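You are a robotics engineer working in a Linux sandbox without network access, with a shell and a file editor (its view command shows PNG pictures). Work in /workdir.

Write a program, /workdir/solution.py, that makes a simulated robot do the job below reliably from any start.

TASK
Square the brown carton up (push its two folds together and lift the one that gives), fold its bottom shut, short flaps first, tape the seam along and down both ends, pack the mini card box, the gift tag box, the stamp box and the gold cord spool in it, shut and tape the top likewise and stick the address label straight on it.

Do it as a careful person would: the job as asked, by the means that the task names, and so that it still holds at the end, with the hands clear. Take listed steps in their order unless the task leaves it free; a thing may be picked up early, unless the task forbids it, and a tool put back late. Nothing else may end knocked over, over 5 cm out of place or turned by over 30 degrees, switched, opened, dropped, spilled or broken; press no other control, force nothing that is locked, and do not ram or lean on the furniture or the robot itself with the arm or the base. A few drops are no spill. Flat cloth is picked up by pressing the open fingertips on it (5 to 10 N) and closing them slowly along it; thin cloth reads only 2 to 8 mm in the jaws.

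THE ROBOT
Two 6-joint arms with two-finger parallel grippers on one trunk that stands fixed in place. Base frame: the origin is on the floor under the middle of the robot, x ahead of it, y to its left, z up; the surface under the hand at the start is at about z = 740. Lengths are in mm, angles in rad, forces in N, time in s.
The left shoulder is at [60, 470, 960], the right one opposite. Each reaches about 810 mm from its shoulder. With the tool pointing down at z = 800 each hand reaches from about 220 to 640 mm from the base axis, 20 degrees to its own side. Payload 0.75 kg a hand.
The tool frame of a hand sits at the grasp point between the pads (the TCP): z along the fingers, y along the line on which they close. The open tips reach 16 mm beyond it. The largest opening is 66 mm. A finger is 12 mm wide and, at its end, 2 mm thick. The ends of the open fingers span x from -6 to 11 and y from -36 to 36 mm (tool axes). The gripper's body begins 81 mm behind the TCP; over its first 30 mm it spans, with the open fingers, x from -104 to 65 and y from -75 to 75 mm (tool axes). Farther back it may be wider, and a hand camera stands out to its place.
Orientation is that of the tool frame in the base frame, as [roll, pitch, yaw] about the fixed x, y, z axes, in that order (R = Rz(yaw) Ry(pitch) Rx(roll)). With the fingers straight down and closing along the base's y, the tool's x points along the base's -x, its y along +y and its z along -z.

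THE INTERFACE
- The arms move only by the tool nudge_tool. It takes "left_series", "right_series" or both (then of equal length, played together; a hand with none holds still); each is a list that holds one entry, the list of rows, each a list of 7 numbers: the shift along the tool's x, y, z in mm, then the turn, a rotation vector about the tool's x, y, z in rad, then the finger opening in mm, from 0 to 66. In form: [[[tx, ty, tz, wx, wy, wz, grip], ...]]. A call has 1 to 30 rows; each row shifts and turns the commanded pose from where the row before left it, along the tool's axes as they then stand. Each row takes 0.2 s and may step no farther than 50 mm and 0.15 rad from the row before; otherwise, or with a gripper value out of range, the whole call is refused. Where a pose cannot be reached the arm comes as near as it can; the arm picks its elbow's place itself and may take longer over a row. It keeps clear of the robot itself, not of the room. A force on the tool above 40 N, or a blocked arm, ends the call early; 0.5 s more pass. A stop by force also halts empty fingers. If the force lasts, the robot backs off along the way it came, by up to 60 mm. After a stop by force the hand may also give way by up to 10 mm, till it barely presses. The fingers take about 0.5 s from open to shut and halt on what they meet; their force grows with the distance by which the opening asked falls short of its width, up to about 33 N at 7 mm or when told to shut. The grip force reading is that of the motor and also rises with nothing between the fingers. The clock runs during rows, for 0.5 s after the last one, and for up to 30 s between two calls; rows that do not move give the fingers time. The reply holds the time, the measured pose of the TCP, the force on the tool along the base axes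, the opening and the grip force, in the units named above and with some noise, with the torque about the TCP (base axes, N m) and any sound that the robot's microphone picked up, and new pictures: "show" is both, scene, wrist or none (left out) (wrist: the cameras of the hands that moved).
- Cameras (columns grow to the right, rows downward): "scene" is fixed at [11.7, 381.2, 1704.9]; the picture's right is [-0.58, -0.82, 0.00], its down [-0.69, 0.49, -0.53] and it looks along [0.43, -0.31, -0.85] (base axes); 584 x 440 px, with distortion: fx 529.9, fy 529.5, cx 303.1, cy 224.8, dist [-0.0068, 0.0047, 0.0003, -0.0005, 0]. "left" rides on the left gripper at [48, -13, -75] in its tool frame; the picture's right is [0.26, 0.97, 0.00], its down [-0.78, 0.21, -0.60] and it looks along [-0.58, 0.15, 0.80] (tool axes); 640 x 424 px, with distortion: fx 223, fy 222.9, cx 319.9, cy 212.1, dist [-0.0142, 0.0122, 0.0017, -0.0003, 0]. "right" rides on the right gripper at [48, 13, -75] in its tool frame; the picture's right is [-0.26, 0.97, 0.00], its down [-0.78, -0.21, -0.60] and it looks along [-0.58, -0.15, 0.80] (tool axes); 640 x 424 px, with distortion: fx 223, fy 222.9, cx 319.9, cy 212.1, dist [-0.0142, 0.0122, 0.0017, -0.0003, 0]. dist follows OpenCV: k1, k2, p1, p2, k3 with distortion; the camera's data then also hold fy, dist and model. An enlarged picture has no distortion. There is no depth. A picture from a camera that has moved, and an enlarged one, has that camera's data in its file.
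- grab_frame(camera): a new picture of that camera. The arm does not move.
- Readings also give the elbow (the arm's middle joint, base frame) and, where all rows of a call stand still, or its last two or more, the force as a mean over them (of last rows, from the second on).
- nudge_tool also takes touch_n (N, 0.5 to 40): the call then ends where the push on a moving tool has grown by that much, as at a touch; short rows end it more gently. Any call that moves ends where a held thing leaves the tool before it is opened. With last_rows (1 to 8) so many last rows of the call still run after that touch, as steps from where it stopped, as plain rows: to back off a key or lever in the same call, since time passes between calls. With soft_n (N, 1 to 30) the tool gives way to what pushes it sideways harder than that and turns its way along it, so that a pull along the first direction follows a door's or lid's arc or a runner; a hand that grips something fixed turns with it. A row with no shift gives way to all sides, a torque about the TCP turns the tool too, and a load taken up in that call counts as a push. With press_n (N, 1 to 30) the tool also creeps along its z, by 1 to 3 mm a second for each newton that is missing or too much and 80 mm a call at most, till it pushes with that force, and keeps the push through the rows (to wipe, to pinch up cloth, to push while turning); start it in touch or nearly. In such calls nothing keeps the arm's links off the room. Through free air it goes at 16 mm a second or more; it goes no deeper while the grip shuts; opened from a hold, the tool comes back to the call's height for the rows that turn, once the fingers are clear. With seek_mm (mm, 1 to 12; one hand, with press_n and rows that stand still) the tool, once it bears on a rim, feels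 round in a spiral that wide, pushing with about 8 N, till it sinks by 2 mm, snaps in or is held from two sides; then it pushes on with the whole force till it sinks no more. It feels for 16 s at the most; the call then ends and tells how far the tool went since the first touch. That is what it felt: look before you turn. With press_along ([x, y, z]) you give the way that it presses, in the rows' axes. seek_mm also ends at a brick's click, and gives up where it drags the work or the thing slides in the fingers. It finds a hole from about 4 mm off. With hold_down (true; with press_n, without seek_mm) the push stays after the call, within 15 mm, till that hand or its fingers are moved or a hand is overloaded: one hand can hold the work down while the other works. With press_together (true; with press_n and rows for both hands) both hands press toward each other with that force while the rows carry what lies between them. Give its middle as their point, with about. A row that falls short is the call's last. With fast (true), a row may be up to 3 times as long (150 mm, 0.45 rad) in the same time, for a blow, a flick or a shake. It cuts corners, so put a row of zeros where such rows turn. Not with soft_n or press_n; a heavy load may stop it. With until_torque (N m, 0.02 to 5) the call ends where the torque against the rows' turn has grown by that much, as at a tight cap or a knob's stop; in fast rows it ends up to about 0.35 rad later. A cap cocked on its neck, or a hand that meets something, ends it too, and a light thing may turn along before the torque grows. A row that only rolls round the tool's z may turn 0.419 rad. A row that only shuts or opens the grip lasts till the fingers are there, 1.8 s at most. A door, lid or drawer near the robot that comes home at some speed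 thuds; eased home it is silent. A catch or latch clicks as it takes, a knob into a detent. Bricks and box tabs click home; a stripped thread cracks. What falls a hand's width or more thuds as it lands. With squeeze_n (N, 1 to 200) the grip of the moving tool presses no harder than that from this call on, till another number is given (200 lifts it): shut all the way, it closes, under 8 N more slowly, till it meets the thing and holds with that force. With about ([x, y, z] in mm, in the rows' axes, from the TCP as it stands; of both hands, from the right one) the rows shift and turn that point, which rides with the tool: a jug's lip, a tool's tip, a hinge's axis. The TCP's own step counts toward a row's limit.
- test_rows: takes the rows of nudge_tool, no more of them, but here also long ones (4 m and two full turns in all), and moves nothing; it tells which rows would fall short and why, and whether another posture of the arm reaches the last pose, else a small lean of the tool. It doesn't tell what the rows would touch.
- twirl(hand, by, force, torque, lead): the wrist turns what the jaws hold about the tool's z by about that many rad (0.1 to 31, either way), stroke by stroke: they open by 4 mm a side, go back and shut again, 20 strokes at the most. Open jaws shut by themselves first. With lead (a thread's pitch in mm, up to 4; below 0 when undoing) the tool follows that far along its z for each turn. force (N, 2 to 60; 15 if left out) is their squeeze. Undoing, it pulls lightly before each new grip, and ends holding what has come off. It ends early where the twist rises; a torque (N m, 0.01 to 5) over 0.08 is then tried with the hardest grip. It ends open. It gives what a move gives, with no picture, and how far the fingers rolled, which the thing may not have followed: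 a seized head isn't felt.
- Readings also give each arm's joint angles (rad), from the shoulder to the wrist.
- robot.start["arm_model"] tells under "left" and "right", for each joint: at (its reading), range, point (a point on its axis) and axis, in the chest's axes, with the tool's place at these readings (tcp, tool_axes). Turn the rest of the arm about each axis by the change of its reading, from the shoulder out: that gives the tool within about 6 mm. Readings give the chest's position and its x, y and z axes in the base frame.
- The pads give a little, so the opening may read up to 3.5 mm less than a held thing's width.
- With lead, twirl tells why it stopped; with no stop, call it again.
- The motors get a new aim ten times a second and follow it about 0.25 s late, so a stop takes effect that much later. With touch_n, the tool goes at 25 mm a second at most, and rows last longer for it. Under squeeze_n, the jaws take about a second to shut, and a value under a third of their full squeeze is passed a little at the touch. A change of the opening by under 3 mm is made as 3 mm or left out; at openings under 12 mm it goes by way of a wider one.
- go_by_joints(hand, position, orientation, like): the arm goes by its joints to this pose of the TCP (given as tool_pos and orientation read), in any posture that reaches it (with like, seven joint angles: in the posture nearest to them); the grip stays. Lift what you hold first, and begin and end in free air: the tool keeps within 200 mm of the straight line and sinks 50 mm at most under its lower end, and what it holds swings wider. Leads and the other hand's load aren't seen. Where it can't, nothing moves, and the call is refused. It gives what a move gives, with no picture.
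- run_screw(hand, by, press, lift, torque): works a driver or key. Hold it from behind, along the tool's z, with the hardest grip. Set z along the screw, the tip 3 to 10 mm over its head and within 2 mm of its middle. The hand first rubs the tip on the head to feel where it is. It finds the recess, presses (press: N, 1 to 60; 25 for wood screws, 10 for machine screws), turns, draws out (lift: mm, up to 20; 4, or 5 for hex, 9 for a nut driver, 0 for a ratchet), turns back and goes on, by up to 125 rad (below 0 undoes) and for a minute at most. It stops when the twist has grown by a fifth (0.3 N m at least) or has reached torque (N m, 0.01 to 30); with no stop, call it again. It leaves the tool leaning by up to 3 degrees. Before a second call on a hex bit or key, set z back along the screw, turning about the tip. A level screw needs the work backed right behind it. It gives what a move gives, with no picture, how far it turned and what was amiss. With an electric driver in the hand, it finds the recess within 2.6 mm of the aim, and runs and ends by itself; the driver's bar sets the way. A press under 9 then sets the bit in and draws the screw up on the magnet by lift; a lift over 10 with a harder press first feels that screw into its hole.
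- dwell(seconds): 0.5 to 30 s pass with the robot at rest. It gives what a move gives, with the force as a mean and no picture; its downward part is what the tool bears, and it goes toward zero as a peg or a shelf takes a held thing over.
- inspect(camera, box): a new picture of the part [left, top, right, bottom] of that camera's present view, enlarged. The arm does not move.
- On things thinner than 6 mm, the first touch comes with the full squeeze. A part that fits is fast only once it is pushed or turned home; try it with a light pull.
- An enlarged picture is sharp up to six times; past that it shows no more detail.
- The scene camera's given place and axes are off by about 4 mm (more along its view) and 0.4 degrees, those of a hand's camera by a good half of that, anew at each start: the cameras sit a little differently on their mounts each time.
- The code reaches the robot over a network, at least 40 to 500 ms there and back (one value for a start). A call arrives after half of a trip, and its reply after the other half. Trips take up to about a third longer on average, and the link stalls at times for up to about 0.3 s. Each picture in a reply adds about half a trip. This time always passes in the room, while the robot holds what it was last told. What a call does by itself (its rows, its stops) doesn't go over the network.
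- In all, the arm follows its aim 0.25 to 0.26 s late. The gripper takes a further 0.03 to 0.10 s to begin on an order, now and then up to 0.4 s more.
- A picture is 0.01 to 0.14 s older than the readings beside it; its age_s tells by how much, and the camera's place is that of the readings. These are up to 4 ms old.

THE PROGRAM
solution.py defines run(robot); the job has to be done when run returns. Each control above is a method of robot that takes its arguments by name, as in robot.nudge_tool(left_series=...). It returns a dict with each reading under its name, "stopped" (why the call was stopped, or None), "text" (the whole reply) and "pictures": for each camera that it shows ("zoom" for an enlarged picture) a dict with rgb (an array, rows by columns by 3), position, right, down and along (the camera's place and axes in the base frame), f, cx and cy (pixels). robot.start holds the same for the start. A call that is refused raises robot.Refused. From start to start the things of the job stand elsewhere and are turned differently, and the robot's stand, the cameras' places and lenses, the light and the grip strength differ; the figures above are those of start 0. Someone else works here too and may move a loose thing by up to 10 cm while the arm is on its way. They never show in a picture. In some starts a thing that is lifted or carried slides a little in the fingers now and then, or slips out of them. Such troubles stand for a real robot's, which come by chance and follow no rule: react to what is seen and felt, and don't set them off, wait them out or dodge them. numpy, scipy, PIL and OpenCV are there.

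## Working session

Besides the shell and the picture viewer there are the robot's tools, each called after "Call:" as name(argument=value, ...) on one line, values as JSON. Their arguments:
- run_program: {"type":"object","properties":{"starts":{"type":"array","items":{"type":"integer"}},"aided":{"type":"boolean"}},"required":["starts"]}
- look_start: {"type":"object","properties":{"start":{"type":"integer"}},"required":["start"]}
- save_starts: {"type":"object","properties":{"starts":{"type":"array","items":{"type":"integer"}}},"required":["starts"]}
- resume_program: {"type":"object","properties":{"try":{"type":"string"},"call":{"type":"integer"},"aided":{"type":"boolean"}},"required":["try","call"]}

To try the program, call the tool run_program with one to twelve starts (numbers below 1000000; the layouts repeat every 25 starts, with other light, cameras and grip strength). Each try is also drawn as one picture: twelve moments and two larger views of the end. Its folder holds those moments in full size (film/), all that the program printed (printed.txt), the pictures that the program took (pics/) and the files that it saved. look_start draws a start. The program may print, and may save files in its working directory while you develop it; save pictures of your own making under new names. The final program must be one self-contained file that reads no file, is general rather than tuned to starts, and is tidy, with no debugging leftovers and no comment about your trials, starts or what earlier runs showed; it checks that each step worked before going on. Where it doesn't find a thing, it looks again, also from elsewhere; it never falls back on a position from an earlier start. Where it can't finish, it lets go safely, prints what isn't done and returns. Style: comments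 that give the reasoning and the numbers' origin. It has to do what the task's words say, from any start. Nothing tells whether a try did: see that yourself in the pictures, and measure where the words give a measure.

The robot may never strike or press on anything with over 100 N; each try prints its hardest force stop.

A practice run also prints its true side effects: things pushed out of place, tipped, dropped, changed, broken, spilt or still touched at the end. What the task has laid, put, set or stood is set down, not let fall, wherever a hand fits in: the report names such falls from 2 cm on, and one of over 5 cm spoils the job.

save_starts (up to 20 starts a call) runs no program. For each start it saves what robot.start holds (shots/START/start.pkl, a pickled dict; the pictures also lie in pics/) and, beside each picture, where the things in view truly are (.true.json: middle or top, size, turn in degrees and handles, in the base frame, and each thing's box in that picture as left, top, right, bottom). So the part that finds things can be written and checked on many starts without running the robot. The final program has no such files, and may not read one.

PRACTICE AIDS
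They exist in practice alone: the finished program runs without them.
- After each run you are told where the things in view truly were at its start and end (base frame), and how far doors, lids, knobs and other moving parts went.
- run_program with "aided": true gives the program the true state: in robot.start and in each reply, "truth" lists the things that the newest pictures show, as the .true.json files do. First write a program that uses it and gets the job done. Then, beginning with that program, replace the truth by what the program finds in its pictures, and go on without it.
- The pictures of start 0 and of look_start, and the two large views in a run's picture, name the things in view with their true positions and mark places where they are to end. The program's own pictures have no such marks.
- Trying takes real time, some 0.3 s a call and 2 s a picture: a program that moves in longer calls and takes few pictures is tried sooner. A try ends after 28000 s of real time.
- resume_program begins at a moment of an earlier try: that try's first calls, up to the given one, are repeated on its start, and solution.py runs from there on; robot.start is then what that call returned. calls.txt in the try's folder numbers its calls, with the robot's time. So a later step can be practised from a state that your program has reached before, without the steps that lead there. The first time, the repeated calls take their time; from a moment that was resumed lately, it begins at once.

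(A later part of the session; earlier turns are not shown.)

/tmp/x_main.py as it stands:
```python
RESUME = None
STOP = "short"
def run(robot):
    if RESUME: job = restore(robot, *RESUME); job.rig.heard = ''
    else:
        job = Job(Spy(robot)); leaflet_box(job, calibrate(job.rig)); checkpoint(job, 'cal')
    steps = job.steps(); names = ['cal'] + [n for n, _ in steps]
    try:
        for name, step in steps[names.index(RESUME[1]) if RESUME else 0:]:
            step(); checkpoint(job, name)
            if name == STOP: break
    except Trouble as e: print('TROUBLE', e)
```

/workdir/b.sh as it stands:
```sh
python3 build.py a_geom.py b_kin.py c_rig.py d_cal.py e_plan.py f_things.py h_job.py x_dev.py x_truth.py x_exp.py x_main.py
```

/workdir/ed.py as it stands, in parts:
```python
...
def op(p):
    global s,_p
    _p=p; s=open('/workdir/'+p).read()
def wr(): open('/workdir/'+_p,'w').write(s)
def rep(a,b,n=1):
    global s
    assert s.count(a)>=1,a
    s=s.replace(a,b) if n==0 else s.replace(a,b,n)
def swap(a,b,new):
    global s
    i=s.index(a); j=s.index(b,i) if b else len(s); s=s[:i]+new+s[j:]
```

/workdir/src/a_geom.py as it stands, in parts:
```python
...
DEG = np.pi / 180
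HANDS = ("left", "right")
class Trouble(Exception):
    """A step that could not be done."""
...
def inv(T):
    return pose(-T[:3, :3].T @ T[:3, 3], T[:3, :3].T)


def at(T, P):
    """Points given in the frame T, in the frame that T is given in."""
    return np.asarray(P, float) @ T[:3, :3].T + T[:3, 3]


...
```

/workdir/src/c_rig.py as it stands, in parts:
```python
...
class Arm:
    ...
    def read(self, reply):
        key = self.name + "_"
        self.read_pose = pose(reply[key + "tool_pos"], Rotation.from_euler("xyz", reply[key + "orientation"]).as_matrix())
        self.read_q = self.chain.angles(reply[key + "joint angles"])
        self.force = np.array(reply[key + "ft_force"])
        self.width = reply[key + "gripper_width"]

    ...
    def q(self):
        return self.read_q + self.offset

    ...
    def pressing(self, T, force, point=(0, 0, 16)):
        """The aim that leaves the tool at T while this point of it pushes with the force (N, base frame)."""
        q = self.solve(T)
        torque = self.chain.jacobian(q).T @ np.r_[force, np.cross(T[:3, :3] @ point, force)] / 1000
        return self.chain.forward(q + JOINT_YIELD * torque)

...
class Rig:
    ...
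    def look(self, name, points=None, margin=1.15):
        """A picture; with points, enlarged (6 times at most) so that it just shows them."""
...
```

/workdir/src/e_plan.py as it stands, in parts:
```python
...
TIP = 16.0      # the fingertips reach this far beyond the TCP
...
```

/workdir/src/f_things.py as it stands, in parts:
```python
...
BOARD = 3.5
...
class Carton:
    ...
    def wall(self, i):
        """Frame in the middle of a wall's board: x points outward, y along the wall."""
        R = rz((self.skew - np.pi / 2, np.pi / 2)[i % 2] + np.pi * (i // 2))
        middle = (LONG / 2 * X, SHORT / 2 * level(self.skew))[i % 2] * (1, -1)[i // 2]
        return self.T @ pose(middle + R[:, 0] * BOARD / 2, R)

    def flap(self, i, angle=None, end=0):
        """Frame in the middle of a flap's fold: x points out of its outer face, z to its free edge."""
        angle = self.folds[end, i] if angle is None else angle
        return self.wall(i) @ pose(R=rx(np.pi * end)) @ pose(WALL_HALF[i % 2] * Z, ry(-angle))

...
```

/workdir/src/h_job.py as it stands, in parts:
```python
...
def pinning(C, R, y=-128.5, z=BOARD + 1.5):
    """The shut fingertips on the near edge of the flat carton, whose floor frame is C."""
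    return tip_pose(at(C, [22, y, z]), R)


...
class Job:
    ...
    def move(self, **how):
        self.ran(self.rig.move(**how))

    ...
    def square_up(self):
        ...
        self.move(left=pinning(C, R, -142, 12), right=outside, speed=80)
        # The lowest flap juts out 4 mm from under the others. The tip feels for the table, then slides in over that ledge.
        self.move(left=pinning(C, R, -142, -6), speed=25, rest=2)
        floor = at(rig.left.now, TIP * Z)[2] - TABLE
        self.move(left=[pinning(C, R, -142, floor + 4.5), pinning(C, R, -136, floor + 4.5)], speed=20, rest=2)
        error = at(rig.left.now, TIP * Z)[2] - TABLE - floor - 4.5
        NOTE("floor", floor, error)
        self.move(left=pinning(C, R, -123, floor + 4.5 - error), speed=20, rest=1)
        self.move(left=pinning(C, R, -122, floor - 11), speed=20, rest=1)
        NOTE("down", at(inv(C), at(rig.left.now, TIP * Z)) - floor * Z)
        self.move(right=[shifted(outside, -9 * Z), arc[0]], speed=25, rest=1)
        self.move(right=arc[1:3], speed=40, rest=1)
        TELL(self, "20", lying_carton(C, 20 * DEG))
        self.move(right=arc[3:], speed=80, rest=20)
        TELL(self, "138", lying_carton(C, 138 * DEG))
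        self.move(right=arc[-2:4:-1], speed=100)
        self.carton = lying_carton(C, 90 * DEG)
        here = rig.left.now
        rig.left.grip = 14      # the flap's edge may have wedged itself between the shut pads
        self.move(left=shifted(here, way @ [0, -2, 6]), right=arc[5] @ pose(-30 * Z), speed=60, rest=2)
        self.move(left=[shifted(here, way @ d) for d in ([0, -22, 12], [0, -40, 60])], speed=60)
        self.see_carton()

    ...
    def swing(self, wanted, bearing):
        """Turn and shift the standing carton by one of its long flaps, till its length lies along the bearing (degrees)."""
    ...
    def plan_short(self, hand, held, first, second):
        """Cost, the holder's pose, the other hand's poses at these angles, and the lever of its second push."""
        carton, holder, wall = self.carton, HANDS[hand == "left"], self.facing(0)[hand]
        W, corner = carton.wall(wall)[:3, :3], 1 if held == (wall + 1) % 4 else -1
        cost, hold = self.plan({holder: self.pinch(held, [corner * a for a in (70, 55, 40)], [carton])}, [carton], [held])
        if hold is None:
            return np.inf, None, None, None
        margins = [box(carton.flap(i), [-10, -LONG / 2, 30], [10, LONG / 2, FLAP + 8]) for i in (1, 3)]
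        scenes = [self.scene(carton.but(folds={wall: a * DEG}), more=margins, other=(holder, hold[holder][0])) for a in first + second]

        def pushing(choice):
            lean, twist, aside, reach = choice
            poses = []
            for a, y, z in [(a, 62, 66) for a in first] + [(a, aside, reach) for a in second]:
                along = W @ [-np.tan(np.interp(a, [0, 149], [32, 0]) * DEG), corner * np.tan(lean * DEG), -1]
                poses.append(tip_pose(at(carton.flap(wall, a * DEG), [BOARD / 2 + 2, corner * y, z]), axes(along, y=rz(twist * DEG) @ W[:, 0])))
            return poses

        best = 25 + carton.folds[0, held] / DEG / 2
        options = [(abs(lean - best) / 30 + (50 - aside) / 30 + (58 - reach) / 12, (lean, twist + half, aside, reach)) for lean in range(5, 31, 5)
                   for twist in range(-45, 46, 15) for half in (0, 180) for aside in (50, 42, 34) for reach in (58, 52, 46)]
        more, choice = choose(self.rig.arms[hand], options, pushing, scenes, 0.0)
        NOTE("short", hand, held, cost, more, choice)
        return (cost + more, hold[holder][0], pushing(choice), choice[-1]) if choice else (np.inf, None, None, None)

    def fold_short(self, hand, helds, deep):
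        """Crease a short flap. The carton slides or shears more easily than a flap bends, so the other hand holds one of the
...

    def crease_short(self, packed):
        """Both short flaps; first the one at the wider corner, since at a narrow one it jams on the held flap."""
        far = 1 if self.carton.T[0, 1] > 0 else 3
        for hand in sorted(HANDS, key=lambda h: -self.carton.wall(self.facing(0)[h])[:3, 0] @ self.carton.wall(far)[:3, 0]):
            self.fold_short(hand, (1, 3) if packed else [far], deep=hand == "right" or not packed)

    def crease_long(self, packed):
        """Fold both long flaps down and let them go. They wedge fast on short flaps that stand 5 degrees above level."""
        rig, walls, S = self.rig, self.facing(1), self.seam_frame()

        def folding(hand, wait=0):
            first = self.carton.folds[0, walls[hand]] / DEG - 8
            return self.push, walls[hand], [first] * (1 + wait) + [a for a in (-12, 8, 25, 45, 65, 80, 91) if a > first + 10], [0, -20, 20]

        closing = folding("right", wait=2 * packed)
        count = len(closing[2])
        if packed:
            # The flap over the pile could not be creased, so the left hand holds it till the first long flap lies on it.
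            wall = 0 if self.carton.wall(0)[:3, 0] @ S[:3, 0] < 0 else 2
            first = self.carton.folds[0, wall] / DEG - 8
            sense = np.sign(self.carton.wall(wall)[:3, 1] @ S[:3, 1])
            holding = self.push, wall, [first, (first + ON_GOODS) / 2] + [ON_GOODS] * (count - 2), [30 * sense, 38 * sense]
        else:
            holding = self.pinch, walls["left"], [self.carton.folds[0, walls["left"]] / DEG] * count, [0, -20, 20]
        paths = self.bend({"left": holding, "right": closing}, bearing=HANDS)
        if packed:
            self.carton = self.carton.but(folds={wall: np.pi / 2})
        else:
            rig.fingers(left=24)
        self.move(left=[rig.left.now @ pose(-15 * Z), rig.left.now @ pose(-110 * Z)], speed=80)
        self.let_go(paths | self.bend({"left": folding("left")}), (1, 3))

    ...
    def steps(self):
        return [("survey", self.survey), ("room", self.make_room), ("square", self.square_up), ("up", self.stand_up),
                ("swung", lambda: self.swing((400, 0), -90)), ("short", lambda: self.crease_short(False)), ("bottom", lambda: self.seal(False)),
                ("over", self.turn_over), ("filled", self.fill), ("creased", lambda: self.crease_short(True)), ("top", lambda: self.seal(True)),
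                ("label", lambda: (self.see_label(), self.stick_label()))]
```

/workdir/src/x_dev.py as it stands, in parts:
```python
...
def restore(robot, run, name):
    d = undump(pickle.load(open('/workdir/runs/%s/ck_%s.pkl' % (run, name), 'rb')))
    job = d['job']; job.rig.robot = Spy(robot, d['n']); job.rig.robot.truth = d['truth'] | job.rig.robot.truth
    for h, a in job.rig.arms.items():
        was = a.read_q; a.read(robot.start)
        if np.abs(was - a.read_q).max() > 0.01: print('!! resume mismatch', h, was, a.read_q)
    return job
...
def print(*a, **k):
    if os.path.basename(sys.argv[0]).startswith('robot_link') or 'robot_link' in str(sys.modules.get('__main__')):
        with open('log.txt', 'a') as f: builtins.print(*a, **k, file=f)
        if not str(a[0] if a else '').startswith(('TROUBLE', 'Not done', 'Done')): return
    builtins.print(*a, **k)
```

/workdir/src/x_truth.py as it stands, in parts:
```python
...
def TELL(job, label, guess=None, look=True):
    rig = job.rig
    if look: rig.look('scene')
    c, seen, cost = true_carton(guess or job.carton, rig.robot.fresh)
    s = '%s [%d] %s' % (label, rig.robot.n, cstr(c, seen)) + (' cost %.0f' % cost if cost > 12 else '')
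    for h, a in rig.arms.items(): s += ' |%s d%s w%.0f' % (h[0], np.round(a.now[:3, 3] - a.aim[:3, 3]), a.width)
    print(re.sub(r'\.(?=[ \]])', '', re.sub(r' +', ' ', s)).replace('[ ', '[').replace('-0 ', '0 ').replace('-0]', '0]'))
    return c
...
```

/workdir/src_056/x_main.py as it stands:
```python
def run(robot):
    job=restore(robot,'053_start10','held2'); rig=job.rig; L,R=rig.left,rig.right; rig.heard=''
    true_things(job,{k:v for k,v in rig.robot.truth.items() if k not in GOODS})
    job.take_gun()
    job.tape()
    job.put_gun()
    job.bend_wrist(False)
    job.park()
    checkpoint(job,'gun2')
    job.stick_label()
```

View /workdir/v/a.png

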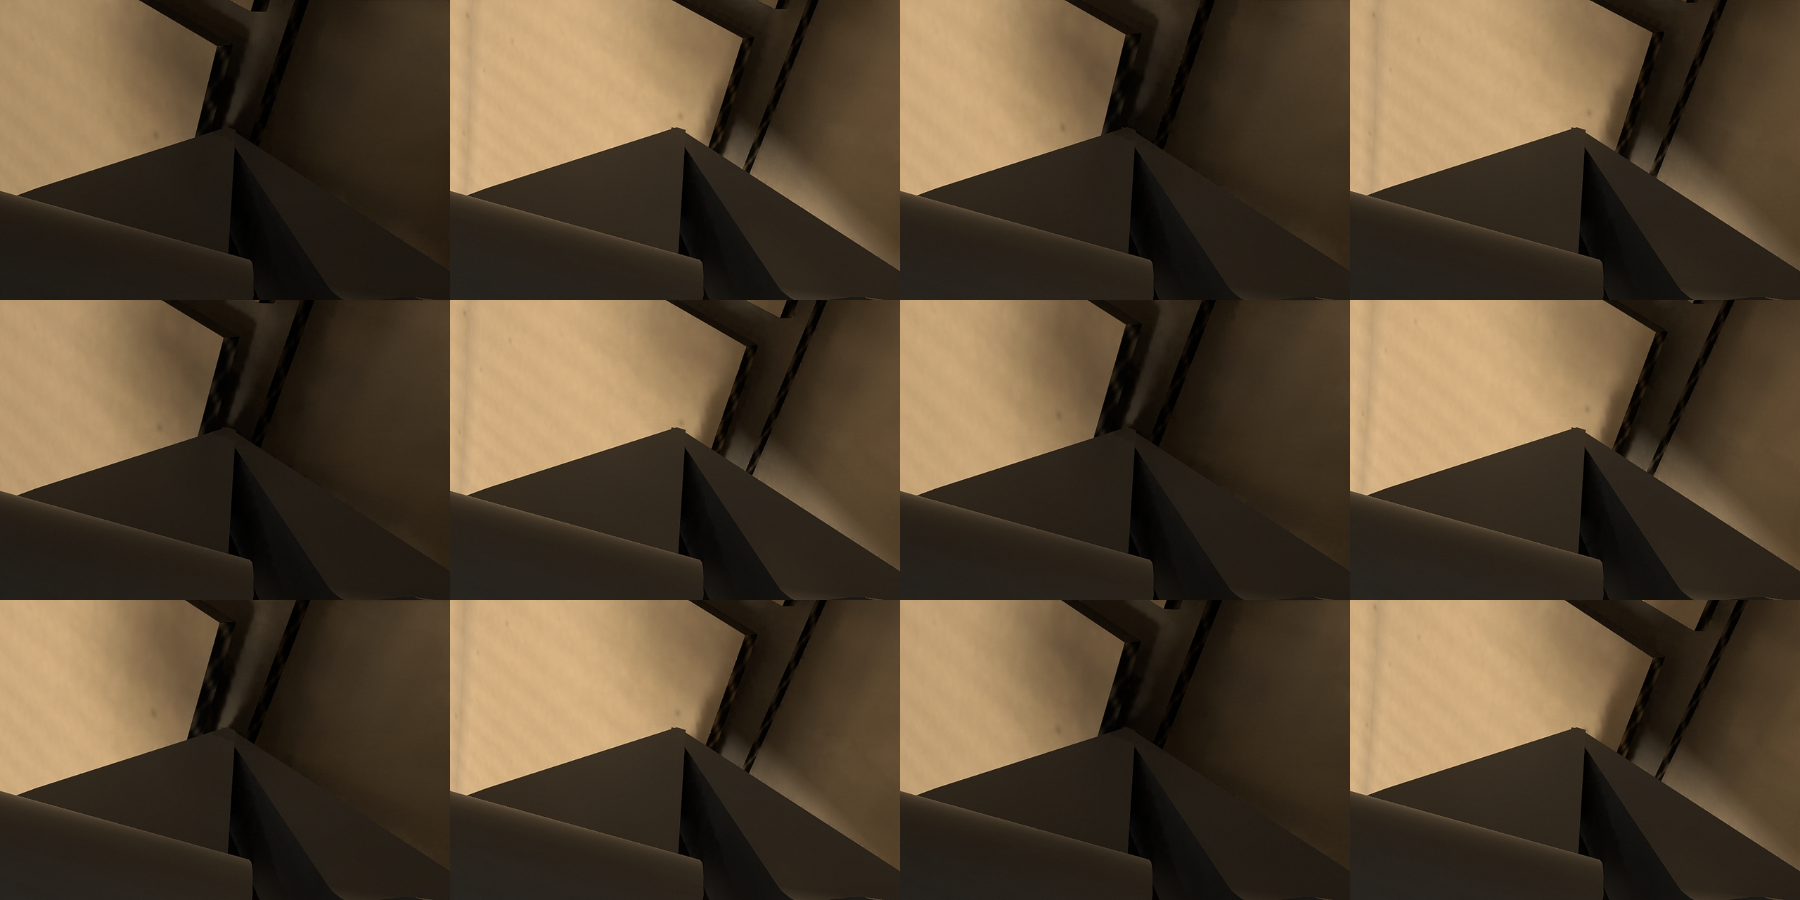

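```bash
cd /workdir; cat > /tmp/e.py <<'EOF'
exec(open('/workdir/ed.py').read()); op('src/h_job.py')
rep('''        self.move(left=pinning(C, R, -122, floor - 11), speed=20, rest=1)
''','''        self.move(left=rig.left.pressing(pinning(C, R, -123, floor + BOARD), -13 * Z), speed=20, rest=1)
''')
rep('''        rig.left.grip = 14      # the flap's edge may have wedged itself between the shut pads
''','')
rep('''        best = 25 + carton.folds[0, held] / DEG / 2
''','''        best = 25 + carton.folds[0, held] / DEG / 2
        cost -= 5 * W[:, 0] @ carton.wall(held)[:3, 0]
''')
swap('''    def crease_short(self, packed):''','''    def crease_long(self, packed):''','''    def crease_short(self, packed):
        for hand in HANDS[::-1]:
            self.fold_short(hand, (1, 3), deep=hand == "right" or not packed)

''')
rep('''("swung", lambda: self.swing((400, 0), -90)), ''','''("swung", lambda: self.swing((400, 0), -90)), ("flared", self.flare), ''')
wr()
EOF
python3 /tmp/e.py; cat ed.py; cp src/main_std.txt src/x_main.py; sed -i "s/^STOP = None/STOP = 'short'/" src/x_main.py; sh b.sh; grep -n -B3 -A8 "def crease_short" src/h_job.py
```

```text
# tiny editing helper: exec(open('ed.py').read()); op('src/x.py'); rep(a,b); swap(a,b,new); wr()
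def op(p):
    global s,_p
    _p=p; s=open('/workdir/'+p).read()
def wr(): open('/workdir/'+_p,'w').write(s)
def rep(a,b,n=1):
    global s
    assert s.count(a)>=1,a
    s=s.replace(a,b) if n==0 else s.replace(a,b,n)
def swap(a,b,new):
    global s
    i=s.index(a); j=s.index(b,i) if b else len(s); s=s[:i]+new+s[j:]
484-        self.move(speed=80, **{holder: hold @ pose(-55 * Z)})
485-        self.see_carton()
486-
487:    def crease_short(self, packed):
488-        for hand in HANDS[::-1]:
489-            self.fold_short(hand, (1, 3), deep=hand == "right" or not packed)
490-
491-    def crease_long(self, packed):
492-        """Fold both long flaps down and let them go. They wedge fast on short flaps that stand 5 degrees above level."""
493-        rig, walls, S = self.rig, self.facing(1), self.seam_frame()
494-
495-        def folding(hand, wait=0):
```

Call:
run_program(starts=[31,47], aided=true)

```text
start 31: the program ran to its end; ended at 326 s after 153 calls; force stops 0; side effects: none; picture: runs/069_start31/film.png
truly, at the start (base frame, mm): brown carton middle [470.0, 208.0, 742.0], turned -80.0 degrees; mini card box middle [593.0, 449.0, 761.0], turned -93.0 degrees; brown carton inside top [426.0, 200.0, 823.0], turned -80.0 degrees; gift tag box middle [503.0, 452.0, 758.0], turned -98.0 degrees; stamp box middle [420.0, 508.0, 759.0], turned -91.0 degrees; gold cord spool middle [411.0, 413.0, 761.0], turned 85.0 degrees; address label middle [459.0, -347.0, 815.0], turned -88.0 degrees; brown carton back bottom flap middle [408.0, 34.0, 751.0], turned to 0.0 degrees (shut 90.0, open 0.0); brown carton front bottom flap middle [380.0, 192.0, 742.0], turned to 0.0 degrees (shut 90.0, open 0.0); brown carton left bottom flap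 middle [378.0, 222.0, 748.0], turned to 0.0 degrees (shut 90.0, open 0.0); brown carton back wall middle [498.0, 51.0, 751.0], turned to 178.0 degrees (shut 90.0, open 0.0); brown carton left wall middle [464.0, 238.0, 748.0], turned to 2.0 degrees (shut 90.0, open 0.0); goods tray middle [504.0, 457.0, 745.0], turned -95.0 degrees; brown carton left top flap middle [550.0, 253.0, 748.0], turned to 0.0 degrees (shut 90.0, open 0.0); red tape gun middle [515.0, -164.0, 769.0], turned -2.0 degrees; brown carton back top flap middle [588.0, 67.0, 751.0], turned to 0.0 degrees (shut 90.0, open 0.0)
truly, at the end (base frame, mm): brown carton middle [323.0, 22.0, 871.0], turned -92.0 degrees; mini card box middle [593.0, 449.0, 761.0], turned -93.0 degrees; brown carton inside top [404.0, 19.0, 916.0], turned -92.0 degrees; gift tag box middle [503.0, 452.0, 758.0], turned -98.0 degrees; stamp box middle [420.0, 508.0, 759.0], turned -91.0 degrees; gold cord spool middle [411.0, 413.0, 761.0], turned 85.0 degrees; address label middle [459.0, -347.0, 815.0], turned -88.0 degrees; brown carton right bottom flap middle [401.0, -85.0, 959.0], turned to 5.6 degrees (shut 90.0, open 0.0); brown carton left bottom flap middle [409.0, 94.0, 916.0], turned to 92.6 degrees (shut 90.0, open 0.0); brown carton front bottom flap middle [307.0, 23.0, 960.0], turned to -23.0 degrees (shut 90.0, open 0.0); brown carton left wall middle [409.0, 134.0, 871.0], turned to 92.3 degrees (shut 90.0, open 0.0); brown carton right wall middle [401.0, -89.0, 871.0], turned to 92.3 degrees (shut 90.0, open 0.0); brown carton back bottom flap middle [502.0, 22.0, 960.0], turned to -22.1 degrees (shut 90.0, open 0.0); brown carton back wall middle [486.0, 23.0, 871.0], turned to 87.7 degrees (shut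 90.0, open 0.0); brown carton left top flap middle [409.0, 134.0, 784.0], turned to -0.0 degrees (shut 90.0, open 0.0); brown carton right top flap middle [401.0, -90.0, 784.0], turned to -1.3 degrees (shut 90.0, open 0.0)
truly, parts that move: brown carton back bottom flap turns from 90 (shut) to 0 (open) degrees: 0 at the start, -42.7 to 0.5 on the way, -22.1 at the end; brown carton front bottom flap turns from 90 (shut) to 0 (open) degrees: 0 at the start, -47.3 to 0 on the way, -23 at the end; brown carton left bottom flap turns from 90 (shut) to 0 (open) degrees: 0 at the start, 0 to 154.4 on the way, 92.6 at the end; brown carton back wall turns from 90 (shut) to 0 (open) degrees: 178 at the start, 45 to 178 on the way, 87.7 at the end; brown carton left wall turns from 90 (shut) to 0 (open) degrees: 2 at the start, 2 to 135 on the way, 92.3 at the end; brown carton left top flap turns from 90 (shut) to 0 (open) degrees: 0 at the start, 0 to 0 on the way, -0 at the end; brown carton back top flap turns from 90 (shut) to 0 (open) degrees: 0 at the start, -0.6 to 0.8 on the way, 0.8 at the end; brown carton front top flap turns from 90 (shut) to 0 (open) degrees: 0 at the start, -1.2 to 6.5 on the way, -0.6 at the end

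start 47: the program ran to its end; ended at 335 s after 154 calls; force stops 0; side effects: none; picture: runs/069_start47/film.png
truly, at the start (base frame, mm): brown carton middle [499.0, 164.0, 742.0], turned -103.0 degrees; mini card box middle [587.0, 410.0, 761.0], turned -89.0 degrees; brown carton inside top [456.0, 174.0, 823.0], turned -103.0 degrees; gift tag box middle [497.0, 407.0, 758.0], turned -94.0 degrees; stamp box middle [409.0, 456.0, 759.0], turned -87.0 degrees; gold cord spool middle [408.0, 361.0, 761.0], turned 89.0 degrees; address label middle [452.0, -427.0, 815.0], turned -104.0 degrees; brown carton back bottom flap middle [374.0, 29.0, 751.0], turned to 0.0 degrees (shut 90.0, open 0.0); brown carton left bottom flap middle [421.0, 213.0, 748.0], turned to 0.0 degrees (shut 90.0, open 0.0); brown carton back wall middle [463.0, 8.0, 751.0], turned to 178.0 degrees (shut 90.0, open 0.0); brown carton front bottom flap middle [410.0, 185.0, 742.0], turned to 0.0 degrees (shut 90.0, open 0.0); goods tray middle [497.0, 412.0, 745.0], turned -91.0 degrees; brown carton left wall middle [506.0, 193.0, 748.0], turned to 2.0 degrees (shut 90.0, open 0.0); brown carton back top flap middle [552.0, -12.0, 751.0], turned to 0.0 degrees (shut 90.0, open 0.0); brown carton left top flap middle [591.0, 174.0, 748.0], turned to 0.0 degrees (shut 90.0, open 0.0); red tape gun middle [513.0, -247.0, 769.0], turned -13.0 degrees
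truly, at the end (base frame, mm): brown carton middle [326.0, 7.0, 871.0], turned -92.0 degrees; mini card box middle [587.0, 410.0, 761.0], turned -89.0 degrees; brown carton inside top [408.0, 5.0, 916.0], turned -92.0 degrees; gift tag box middle [497.0, 407.0, 758.0], turned -94.0 degrees; stamp box middle [409.0, 456.0, 759.0], turned -87.0 degrees; gold cord spool middle [408.0, 361.0, 761.0], turned 89.0 degrees; brown carton right bottom flap middle [404.0, -104.0, 959.0], turned to 1.3 degrees (shut 90.0, open 0.0); brown carton left bottom flap middle [411.0, 78.0, 918.0], turned to 90.7 degrees (shut 90.0, open 0.0); brown carton front bottom flap middle [310.0, 8.0, 960.0], turned to -22.6 degrees (shut 90.0, open 0.0); brown carton right wall middle [404.0, -105.0, 871.0], turned to 91.4 degrees (shut 90.0, open 0.0); brown carton left wall middle [412.0, 118.0, 871.0], turned to 91.4 degrees (shut 90.0, open 0.0); brown carton back bottom flap middle [507.0, 5.0, 959.0], turned to -25.4 degrees (shut 90.0, open 0.0); brown carton back wall middle [490.0, 6.0, 871.0], turned to 88.6 degrees (shut 90.0, open 0.0); brown carton right top flap middle [404.0, -106.0, 784.0], turned to -1.3 degrees (shut 90.0, open 0.0); brown carton left top flap middle [412.0, 118.0, 784.0], turned to -0.0 degrees (shut 90.0, open 0.0); brown carton front top flap middle [327.0, 7.0, 780.0], turned to 1.4 degrees (shut 90.0, open 0.0)
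truly, parts that move: brown carton back bottom flap turns from 90 (shut) to 0 (open) degrees: 0 at the start, -48 to 8.8 on the way, -25.4 at the end; brown carton left bottom flap turns from 90 (shut) to 0 (open) degrees: 0 at the start, 0 to 151.3 on the way, 90.7 at the end; brown carton back wall turns from 90 (shut) to 0 (open) degrees: 178 at the start, 45 to 178 on the way, 88.6 at the end; brown carton front bottom flap turns from 90 (shut) to 0 (open) degrees: 0 at the start, -47.1 to 0.6 on the way, -22.6 at the end; brown carton left wall turns from 90 (shut) to 0 (open) degrees: 2 at the start, 2 to 135 on the way, 91.4 at the end; brown carton back top flap turns from 90 (shut) to 0 (open) degrees: 0 at the start, -0.6 to 1.1 on the way, 0 at the end; brown carton left top flap turns from 90 (shut) to 0 (open) degrees: 0 at the start, 0 to 0 on the way, -0 at the end; brown carton front top flap turns from 90 (shut) to 0 (open) degrees: 0 at the start, 0 to 5.5 on the way, 1.4 at the end
```

```bash
cd /workdir; cat lq.sh; for d in runs/069*; do echo $d; grep -v "pick look" $d/log.txt | cut -c1-170 | tail -n +8; done
```

```text
for d in runs/$1*; do echo "#### $d"; grep -v 'pick \|  plan \|heard\|^  *#\|^==\|slide\|swing\|floor\|^first\|^20 \| short ' $d/log.txt | awk '/^carton/ && $NF<22 {next} {print}' | sed 's/  */ /g; s/F1\[[^]]*\]//; s/up\[[^]]*\]//' | cut -c1-${2:-130}; done
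runs/069_start31
== checkpoint room at call 48, t=100.8
   square 2.38 z[ 0.7   0.11 -0.71] y[-0.7  -0.11 -0.71] (-92,7,10,1)
   floor 1.22 1.66
   down [  22.93 -123.24    3.34]
20 [60] K[497 116 766] hd -82 up[0 57 0] skew 16 F0[1,0,0,0] F1[?,0,?,?] |l d[7 -8 15] w0 |r d[6 -10 -5] w66
138 [63] K[478 248 801] hd -82 up[0 57 1] skew 135 F0[4,-1,0,-2] F1[0,?,?,1] |l d[7 -7 15] w0 |r d[6 -1 11] w66
carton [71] K[486 191 824] hd -82 up[-0 57 0] skew 89 F0[2,-1,0,?] F1[0,0,0,?] off 5
== checkpoint square at call 71, t=152.1
   plan [1] 1.25 (left,(0,-10,1))
   plan [1] 12.00
carton [85] K[435 199 871] hd -90 up[ 0 0 57] skew 85 F0[2,0,0,0] F1[0,?,0,?] off 12
== checkpoint up at call 85, t=182.0
   swing [400   0]
   plan [1] 1.14 (left,(0,-40,1))
   plan [3] 1.77 (left,(-20,50,1))
   plan [1] 12.00
   plan [3] 3.02 (right,(40,-50,1))
carton [98] K[400 13 871] hd -90 up[ 0 -0 57] skew 78 F0[1,-1,0,0] F1[0,?,0,?] off 23
== checkpoint swung at call 98, t=204.9
   plan [3, 1] 1.85 (right,(z[ 0.39  0.47 -0.79] y[-0.65  0.75  0.12],0,0)) (left,(-20,10,-1))
   plan [3, 1] 3.74 (left,(z[ 0.31 -0.49 -0.81] y[0.88 0.47 0.04],0,0)) (right,(20,-40,1))
held [107] K[401 16 871] hd -89 up[0 0 57] skew 79 F0[1,-43,0,-47] F1[?,-1,?,1] |l d[12 4 3] w2 |r d[-15 20 14] w0
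carton [114] K[405 14 871] hd -90 up[ 0 0 57] skew 78 F0[1,-22,0,-24] F1[0,?,0,?] off 11
== checkpoint flared at call 114, t=233.3
   plan [1] 1.50 (left,(70,-50,1))
   short right 1 2.57 2.21 (30,165,50,58)
   plan [3] 0.11 (left,(-70,0,-1))
   short right 3 -0.96 2.07 (25,15,50,58)
first [121] K[380 87 871] hd -89 up[0 0 57] skew 135 F0[6,-22,0,-23] F1[-2,?,?,5] |l d[-2 -1 0] w2 |r d[18 -10 19] w0
creased [125] K[381 80 871] hd -94 up[0 0 57] skew 132 F0[-2,-22,0,-23] F1[-2,?,?,6] |l d[-12 -10 0] w3 |r d[10 12 45] w0
carton [133] K[405 21 871] hd -92 up[-0 -0 57] skew 91 F0[6,-22,0,-22] F1[-1,?,0,?] off 112
   plan [1] 1.45 (right,(-70,50,-1))
   short left 1 1.57 2.26 (30,15,50,58)
   plan [3] 0.12 (right,(70,0,1))
   short left 3 -0.00 2.17 (25,180,50,58)
first [141] K[406 13 871] hd -94 up[0 0 57] skew 88 F0[6,-22,108,-23] F1[?,?,0,-1] |l d[4 1 6] w0 |r d[0 3 0] w2
creased [145] K[407 23 871] hd -93 up[0 0 57] skew 95 F0[6,-22,154,-24] F1[?,?,0,-1] |l d[-8 -14 12] w0 |r d[-8 11 1] w2
carton [153] K[405 22 871] hd -92 up[ 0 0 57] skew 92 F0[6,-22,93,-23] F1[-1,?,0,?] off 7
== checkpoint short at call 153, t=324.7
runs/069_start47
== checkpoint room at call 48, t=93.9
   square 1.01 z[ 0.71 -0.04 -0.71] y[-0.71  0.04 -0.71] (-105,0,-10,1)
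   floor 2.65 0.24
   down [  22.53 -123.51    3.48]
20 [60] K[497 71 766] hd -94 up[0 57 0] skew 16 F0[1,0,0,0] F1[0,0,?,?] |l d[7 -9 17] w0 |r d[4 -9 -5] w66
138 [63] K[508 204 801] hd -94 up[0 57 1] skew 135 F0[5,0,0,-2] F1[0,?,?,1] |l d[7 -8 16] w0 |r d[7 -2 12] w66
carton [71] K[502 148 824] hd -95 up[-0 57 -0] skew 89 F0[2,0,0,?] F1[0,0,0,?] off 6
== checkpoint square at call 71, t=147.6
   plan [1] 1.58 (left,(20,-10,1))
   plan [1] 12.00
carton [85] K[610 154 871] hd -88 up[-0 0 57] skew 86 F0[1,-1,0,0] F1[?,?,0,1] off 180
== checkpoint up at call 85, t=180.4
   swing [400   0]
   plan [1] 12.00
   plan [3] 0.80 (left,(-20,20,1))
   plan [1] 12.00
   plan [3] 12.00
carton [98] K[401 1 871] hd -89 up[ 0 -0 57] skew 85 F0[1,-1,0,0] F1[0,?,0,?] off 3
== checkpoint swung at call 98, t=208.5
   plan [3, 1] 2.32 (right,(z[ 0.38  0.47 -0.79] y[-0.66  0.74  0.12],0,0)) (left,(-20,30,-1))
   plan [3, 1] 3.72 (left,(z[ 0.31 -0.49 -0.81] y[0.94 0.05 0.33],0,0)) (right,(0,-40,1))
held [107] K[402 5 871] hd -88 up[0 0 57] skew 84 F0[1,-48,0,-47] F1[?,-1,?,2] |l d[15 6 3] w3 |r d[-17 19 13] w0
carton [114] K[410 1 871] hd -91 up[-0 0 57] skew 84 F0[1,-26,0,-24] F1[0,?,0,1] off 19
== checkpoint flared at call 114, t=241.2
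   plan [1] 12.00
   plan [3] 0.11 (left,(-70,0,-1))
   short right 3 -0.44 2.12 (25,15,50,58)
first [122] K[382 66 871] hd -92 up[0 0 57] skew 135 F0[4,-26,0,-22] F1[-2,?,?,6] |l d[-6 0 0] w3 |r d[17 -10 20] w0
creased [126] K[382 62 871] hd -96 up[0 0 57] skew 133 F0[-12,-25,0,-22] F1[-1,?,?,4] |l d[-15 -10 2] w3 |r d[18 8 51] w0
carton [134] K[406 11 871] hd -92 up[-0 -0 57] skew 97 F0[1,-25,0,-23] F1[-1,?,0,?] off 116
   plan [1] 2.34 (right,(-70,50,-1))
   short left 1 2.95 2.06 (15,210,50,58)
   plan [3] 0.12 (right,(70,0,1))
   short left 3 -0.50 2.11 (25,180,50,58)
first [142] K[412 -8 871] hd -94 up[0 0 57] skew 87 F0[1,-25,111,-22] F1[?,?,0,0] |l d[-1 0 6] w0 |r d[1 0 0] w3
creased [146] K[412 5 871] hd -92 up[0 0 57] skew 95 F0[1,-25,151,-23] F1[?,0,0,2] |l d[-10 -18 15] w0 |r d[-7 10 2] w2
carton [154] K[408 6 871] hd -92 up[ 0 0 57] skew 92 F0[1,-25,91,-23] F1[-1,?,0,?] off 14
== checkpoint short at call 154, t=334.0
```

```bash
cd /workdir; cat > src/x_main.py <<'EOF'
TRACE = False
def run(robot):
    job = restore(robot, '069_start31', 'flared'); rig = job.rig; rig.heard = ''
    play = rig.play; C0 = job.carton; ims = []
    def snap():
        tip = at(rig.right.now, TIP * Z)
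        pts = tip + np.array([[i, j, k] for i in (-50, 50) for j in (-50, 50) for k in (-50, 30)])
        a = rig.look('scene', pts); b = rig.look('right', pts); rig.robot.fresh = rig.robot.since
        c = TELL(job, 's', C0, look=False)
        print('    tip in flap', np.round(at(inv(c.flap(0)), tip), 1), 'F', rig.right.force)
        ims.append(np.hstack([cv2.resize(a.rgb, (300, 226)), cv2.resize(b.rgb, (340, 226))])[..., ::-1])
    def spy(joints, **o):
        n = len(next(iter(joints.values())))
        if rig.left.grip > 0 or len(joints) < 2: return play(joints, **o)
        snap()
        for k in range(0, 22, 2):
            play({h: q[k:k + 2] or q[-1:] for h, q in joints.items()}, **o); snap()
        cv2.imwrite('/workdir/v/a.png', np.vstack([np.hstack(ims[i:i + 3]) for i in range(0, 12, 3)]))
        raise Trouble('enough')
    rig.play = spy
    try: job.crease_short(False)
    except Trouble as e: print('TROUBLE', e)
EOF
sh b.sh
```

```text
(no output)
```

Call:
resume_program(try="069_start31", call=114, aided=true)

```text
start 31: the program ran to its end; ended at 269 s after 41 calls; force stops 0; side effects: swap right bottom is still touched; swap front bottom is still touched; picture: runs/070_start31/film.png
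truly, at the start (base frame, mm): brown carton middle [470.0, 208.0, 742.0], turned -80.0 degrees; mini card box middle [593.0, 449.0, 761.0], turned -93.0 degrees; brown carton inside top [426.0, 200.0, 823.0], turned -80.0 degrees; gift tag box middle [503.0, 452.0, 758.0], turned -98.0 degrees; stamp box middle [420.0, 508.0, 759.0], turned -91.0 degrees; gold cord spool middle [411.0, 413.0, 761.0], turned 85.0 degrees; address label middle [459.0, -347.0, 815.0], turned -88.0 degrees; brown carton back bottom flap middle [408.0, 34.0, 751.0], turned to 0.0 degrees (shut 90.0, open 0.0); brown carton front bottom flap middle [380.0, 192.0, 742.0], turned to 0.0 degrees (shut 90.0, open 0.0); brown carton left bottom flap middle [378.0, 222.0, 748.0], turned to 0.0 degrees (shut 90.0, open 0.0); brown carton back wall middle [498.0, 51.0, 751.0], turned to 178.0 degrees (shut 90.0, open 0.0); brown carton left wall middle [464.0, 238.0, 748.0], turned to 2.0 degrees (shut 90.0, open 0.0); goods tray middle [504.0, 457.0, 745.0], turned -95.0 degrees; brown carton left top flap middle [550.0, 253.0, 748.0], turned to 0.0 degrees (shut 90.0, open 0.0); red tape gun middle [515.0, -164.0, 769.0], turned -2.0 degrees; brown carton back top flap middle [588.0, 67.0, 751.0], turned to 0.0 degrees (shut 90.0, open 0.0)
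truly, at the end (base frame, mm): brown carton middle [327.0, 31.0, 871.0], turned -88.0 degrees; mini card box middle [593.0, 449.0, 761.0], turned -93.0 degrees; brown carton inside top [409.0, 34.0, 916.0], turned -88.0 degrees; gift tag box middle [503.0, 452.0, 758.0], turned -98.0 degrees; stamp box middle [420.0, 508.0, 759.0], turned -91.0 degrees; gold cord spool middle [411.0, 413.0, 761.0], turned 85.0 degrees; address label middle [459.0, -347.0, 815.0], turned -88.0 degrees; brown carton right bottom flap middle [411.0, -38.0, 905.0], turned to 108.6 degrees (shut 90.0, open 0.0); brown carton front bottom flap middle [310.0, 30.0, 959.0], turned to -24.1 degrees (shut 90.0, open 0.0); brown carton right wall middle [413.0, -77.0, 871.0], turned to 90.5 degrees (shut 90.0, open 0.0); brown carton left bottom flap middle [405.0, 146.0, 959.0], turned to 0.3 degrees (shut 90.0, open 0.0); brown carton back wall middle [491.0, 39.0, 871.0], turned to 89.5 degrees (shut 90.0, open 0.0); brown carton right top flap middle [413.0, -77.0, 784.0], turned to 0.0 degrees (shut 90.0, open 0.0); brown carton front top flap middle [327.0, 31.0, 780.0], turned to -0.1 degrees (shut 90.0, open 0.0); brown carton left wall middle [405.0, 147.0, 871.0], turned to 90.5 degrees (shut 90.0, open 0.0); brown carton back bottom flap middle [506.0, 39.0, 960.0], turned to -22.3 degrees (shut 90.0, open 0.0)
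truly, parts that move: brown carton back bottom flap turns from 90 (shut) to 0 (open) degrees: 0 at the start, -42.7 to 0.5 on the way, -22.3 at the end; brown carton front bottom flap turns from 90 (shut) to 0 (open) degrees: 0 at the start, -47.3 to 0 on the way, -24.1 at the end; brown carton left bottom flap turns from 90 (shut) to 0 (open) degrees: 0 at the start, 0 to 0.3 on the way, 0.3 at the end; brown carton back wall turns from 90 (shut) to 0 (open) degrees: 178 at the start, 45 to 178 on the way, 89.5 at the end; brown carton left wall turns from 90 (shut) to 0 (open) degrees: 2 at the start, 2 to 135 on the way, 90.5 at the end; brown carton left top flap turns from 90 (shut) to 0 (open) degrees: 0 at the start, 0 to 0 on the way, 0 at the end; brown carton back top flap turns from 90 (shut) to 0 (open) degrees: 0 at the start, -0.6 to 0.7 on the way, 0.7 at the end; brown carton front top flap turns from 90 (shut) to 0 (open) degrees: 0 at the start, -0.1 to 1.3 on the way, -0.1 at the end
TROUBLE enough
```

```bash
cd /workdir; cut -c1-200 runs/070*/log.txt; ls -la v/a.png
```

```text
   plan [1] 1.50 (left,(70,-50,1))
   short right 1 2.57 2.21 (30,165,50,58)
   plan [3] 0.11 (left,(-70,0,-1))
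   short right 3 -0.96 2.07 (25,15,50,58)
s [122] K[404 14 871] hd -90 up[0 0 57] skew 78 F0[1,-22,0,-24] F1[0,?,0,1] |l d[2 0 -2] w2 |r d[0 0 1] w0
    tip in flap [ 21.4 -61.5  64.1] F [ 0.8 -0.3  3. ]
s [125] K[403 13 872] hd -89 up[0 0 57] skew 78 F0[1,-22,0,-24] F1[0,?,?,1] |l d[2 2 -3] w2 |r d[-1 -1 2] w0
    tip in flap [  6.1 -62.5  65.4] F [-7.9 -7.3 -2.7]
s [128] K[406 31 872] hd -89 up[0 0 57] skew 90 F0[6,-22,0,-24] F1[0,?,0,1] |l d[4 5 -3] w2 |r d[1 -3 2] w0
    tip in flap [  2.8 -62.9  65.4] F [-7.4 -9.1  0.1]
s [131] K[406 37 871] hd -88 up[0 0 57] skew 93 F0[12,-22,0,-24] F1[0,?,?,1] |l d[6 6 -4] w3 |r d[4 -6 2] w0
    tip in flap [  2.2 -60.5  65. ] F [ -7.7 -10.8  -0.2]
s [134] K[406 38 871] hd -88 up[0 0 57] skew 94 F0[22,-22,0,-24] F1[0,?,?,1] |l d[6 5 -3] w3 |r d[5 -6 4] w0
    tip in flap [  2.7 -56.4  63.3] F [ -8.6 -10.8   0.2]
s [137] K[406 37 871] hd -88 up[0 0 57] skew 94 F0[37,-22,0,-24] F1[0,?,?,1] |l d[5 4 -3] w3 |r d[2 -3 5] w0
    tip in flap [  3.3 -55.9  62.4] F [ -7.8 -11.2   0.4]
s [140] K[407 38 872] hd -88 up[0 0 57] skew 93 F0[51,-22,0,-24] F1[0,?,?,1] |l d[5 4 -3] w3 |r d[-1 -1 8] w0
    tip in flap [  5.  -55.3  62. ] F [ -9.5 -10.7   1.7]
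s [143] K[407 38 872] hd -87 up[0 0 57] skew 93 F0[64,-22,0,-24] F1[0,?,0,1] |l d[4 3 -3] w3 |r d[-2 1 8] w0
    tip in flap [  4.6 -54.9  60.8] F [-9.7 -9.5  1.9]
s [146] K[407 38 872] hd -88 up[0 0 57] skew 93 F0[77,-22,0,-24] F1[0,1,?,1] |l d[3 2 -2] w3 |r d[-4 3 9] w0
    tip in flap [  5.5 -54.8  60.7] F [-10.1  -9.6   1.5]
s [149] K[408 37 872] hd -88 up[0 0 57] skew 92 F0[89,-22,0,-24] F1[0,1,?,0] |l d[2 1 -2] w3 |r d[-4 4 8] w0
    tip in flap [  6.2 -55.3  59.8] F [-9.9 -9.2  0.6]
s [152] K[409 36 871] hd -88 up[0 0 57] skew 91 F0[101,-22,0,-24] F1[0,1,?,0] |l d[0 -1 -3] w3 |r d[-4 5 8] w0
    tip in flap [  5.9 -55.2  58.7] F [-10.   -8.6   0.5]
s [155] K[409 35 871] hd -88 up[0 0 57] skew 91 F0[109,-22,0,-24] F1[0,1,?,0] |l d[0 -1 -3] w3 |r d[-3 3 7] w0
    tip in flap [  6.  -55.2  58.2] F [-5.5 -6.2  3.7]
TROUBLE enough
-rw-r--r-- 1 agent agent 2743951 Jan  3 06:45 v/a.png
```

View /workdir/v/a.png

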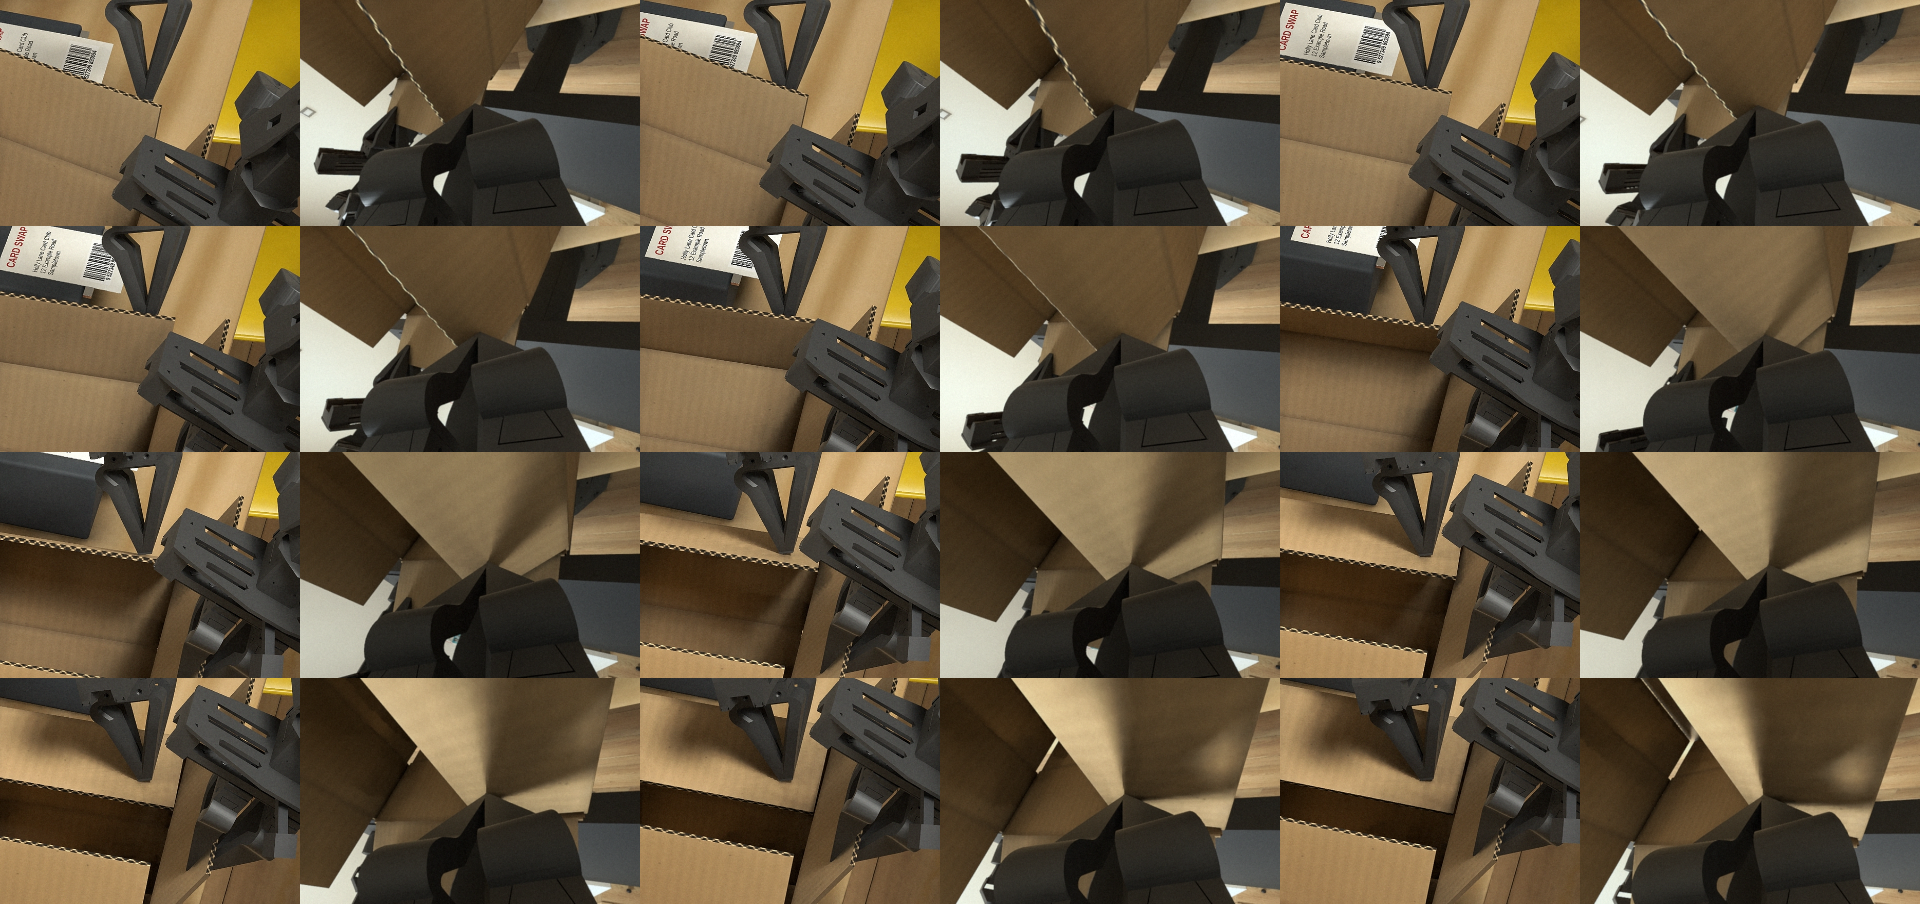

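```bash
cd /workdir; sed -n 71,86p runs/069_start47/calls.txt | tr '\n' ';'; ls runs/069_start47/film; cat runs/069_start47/printed.txt | head
```

```text
71 148.6 s inspect;72 158.2 s nudge_tool;73 161.7 s nudge_tool;74 162.0 s inspect;75 162.3 s inspect;76 164.3 s nudge_tool;77 165.7 s nudge_tool;78 168.6 s nudge_tool;79 173.9 s nudge_tool;80 175.7 s nudge_tool;81 177.4 s nudge_tool;82 180.4 s nudge_tool;83 180.7 s inspect;84 181.1 s inspect;85 181.4 s inspect;86 188.4 s nudge_tool;00_0s.png
01_13s.png
02_31s.png
03_81s.png
04_102s.png
05_120s.png
06_139s.png
07_169s.png
08_203s.png
09_249s.png
10_296s.png
11_335s.png
```

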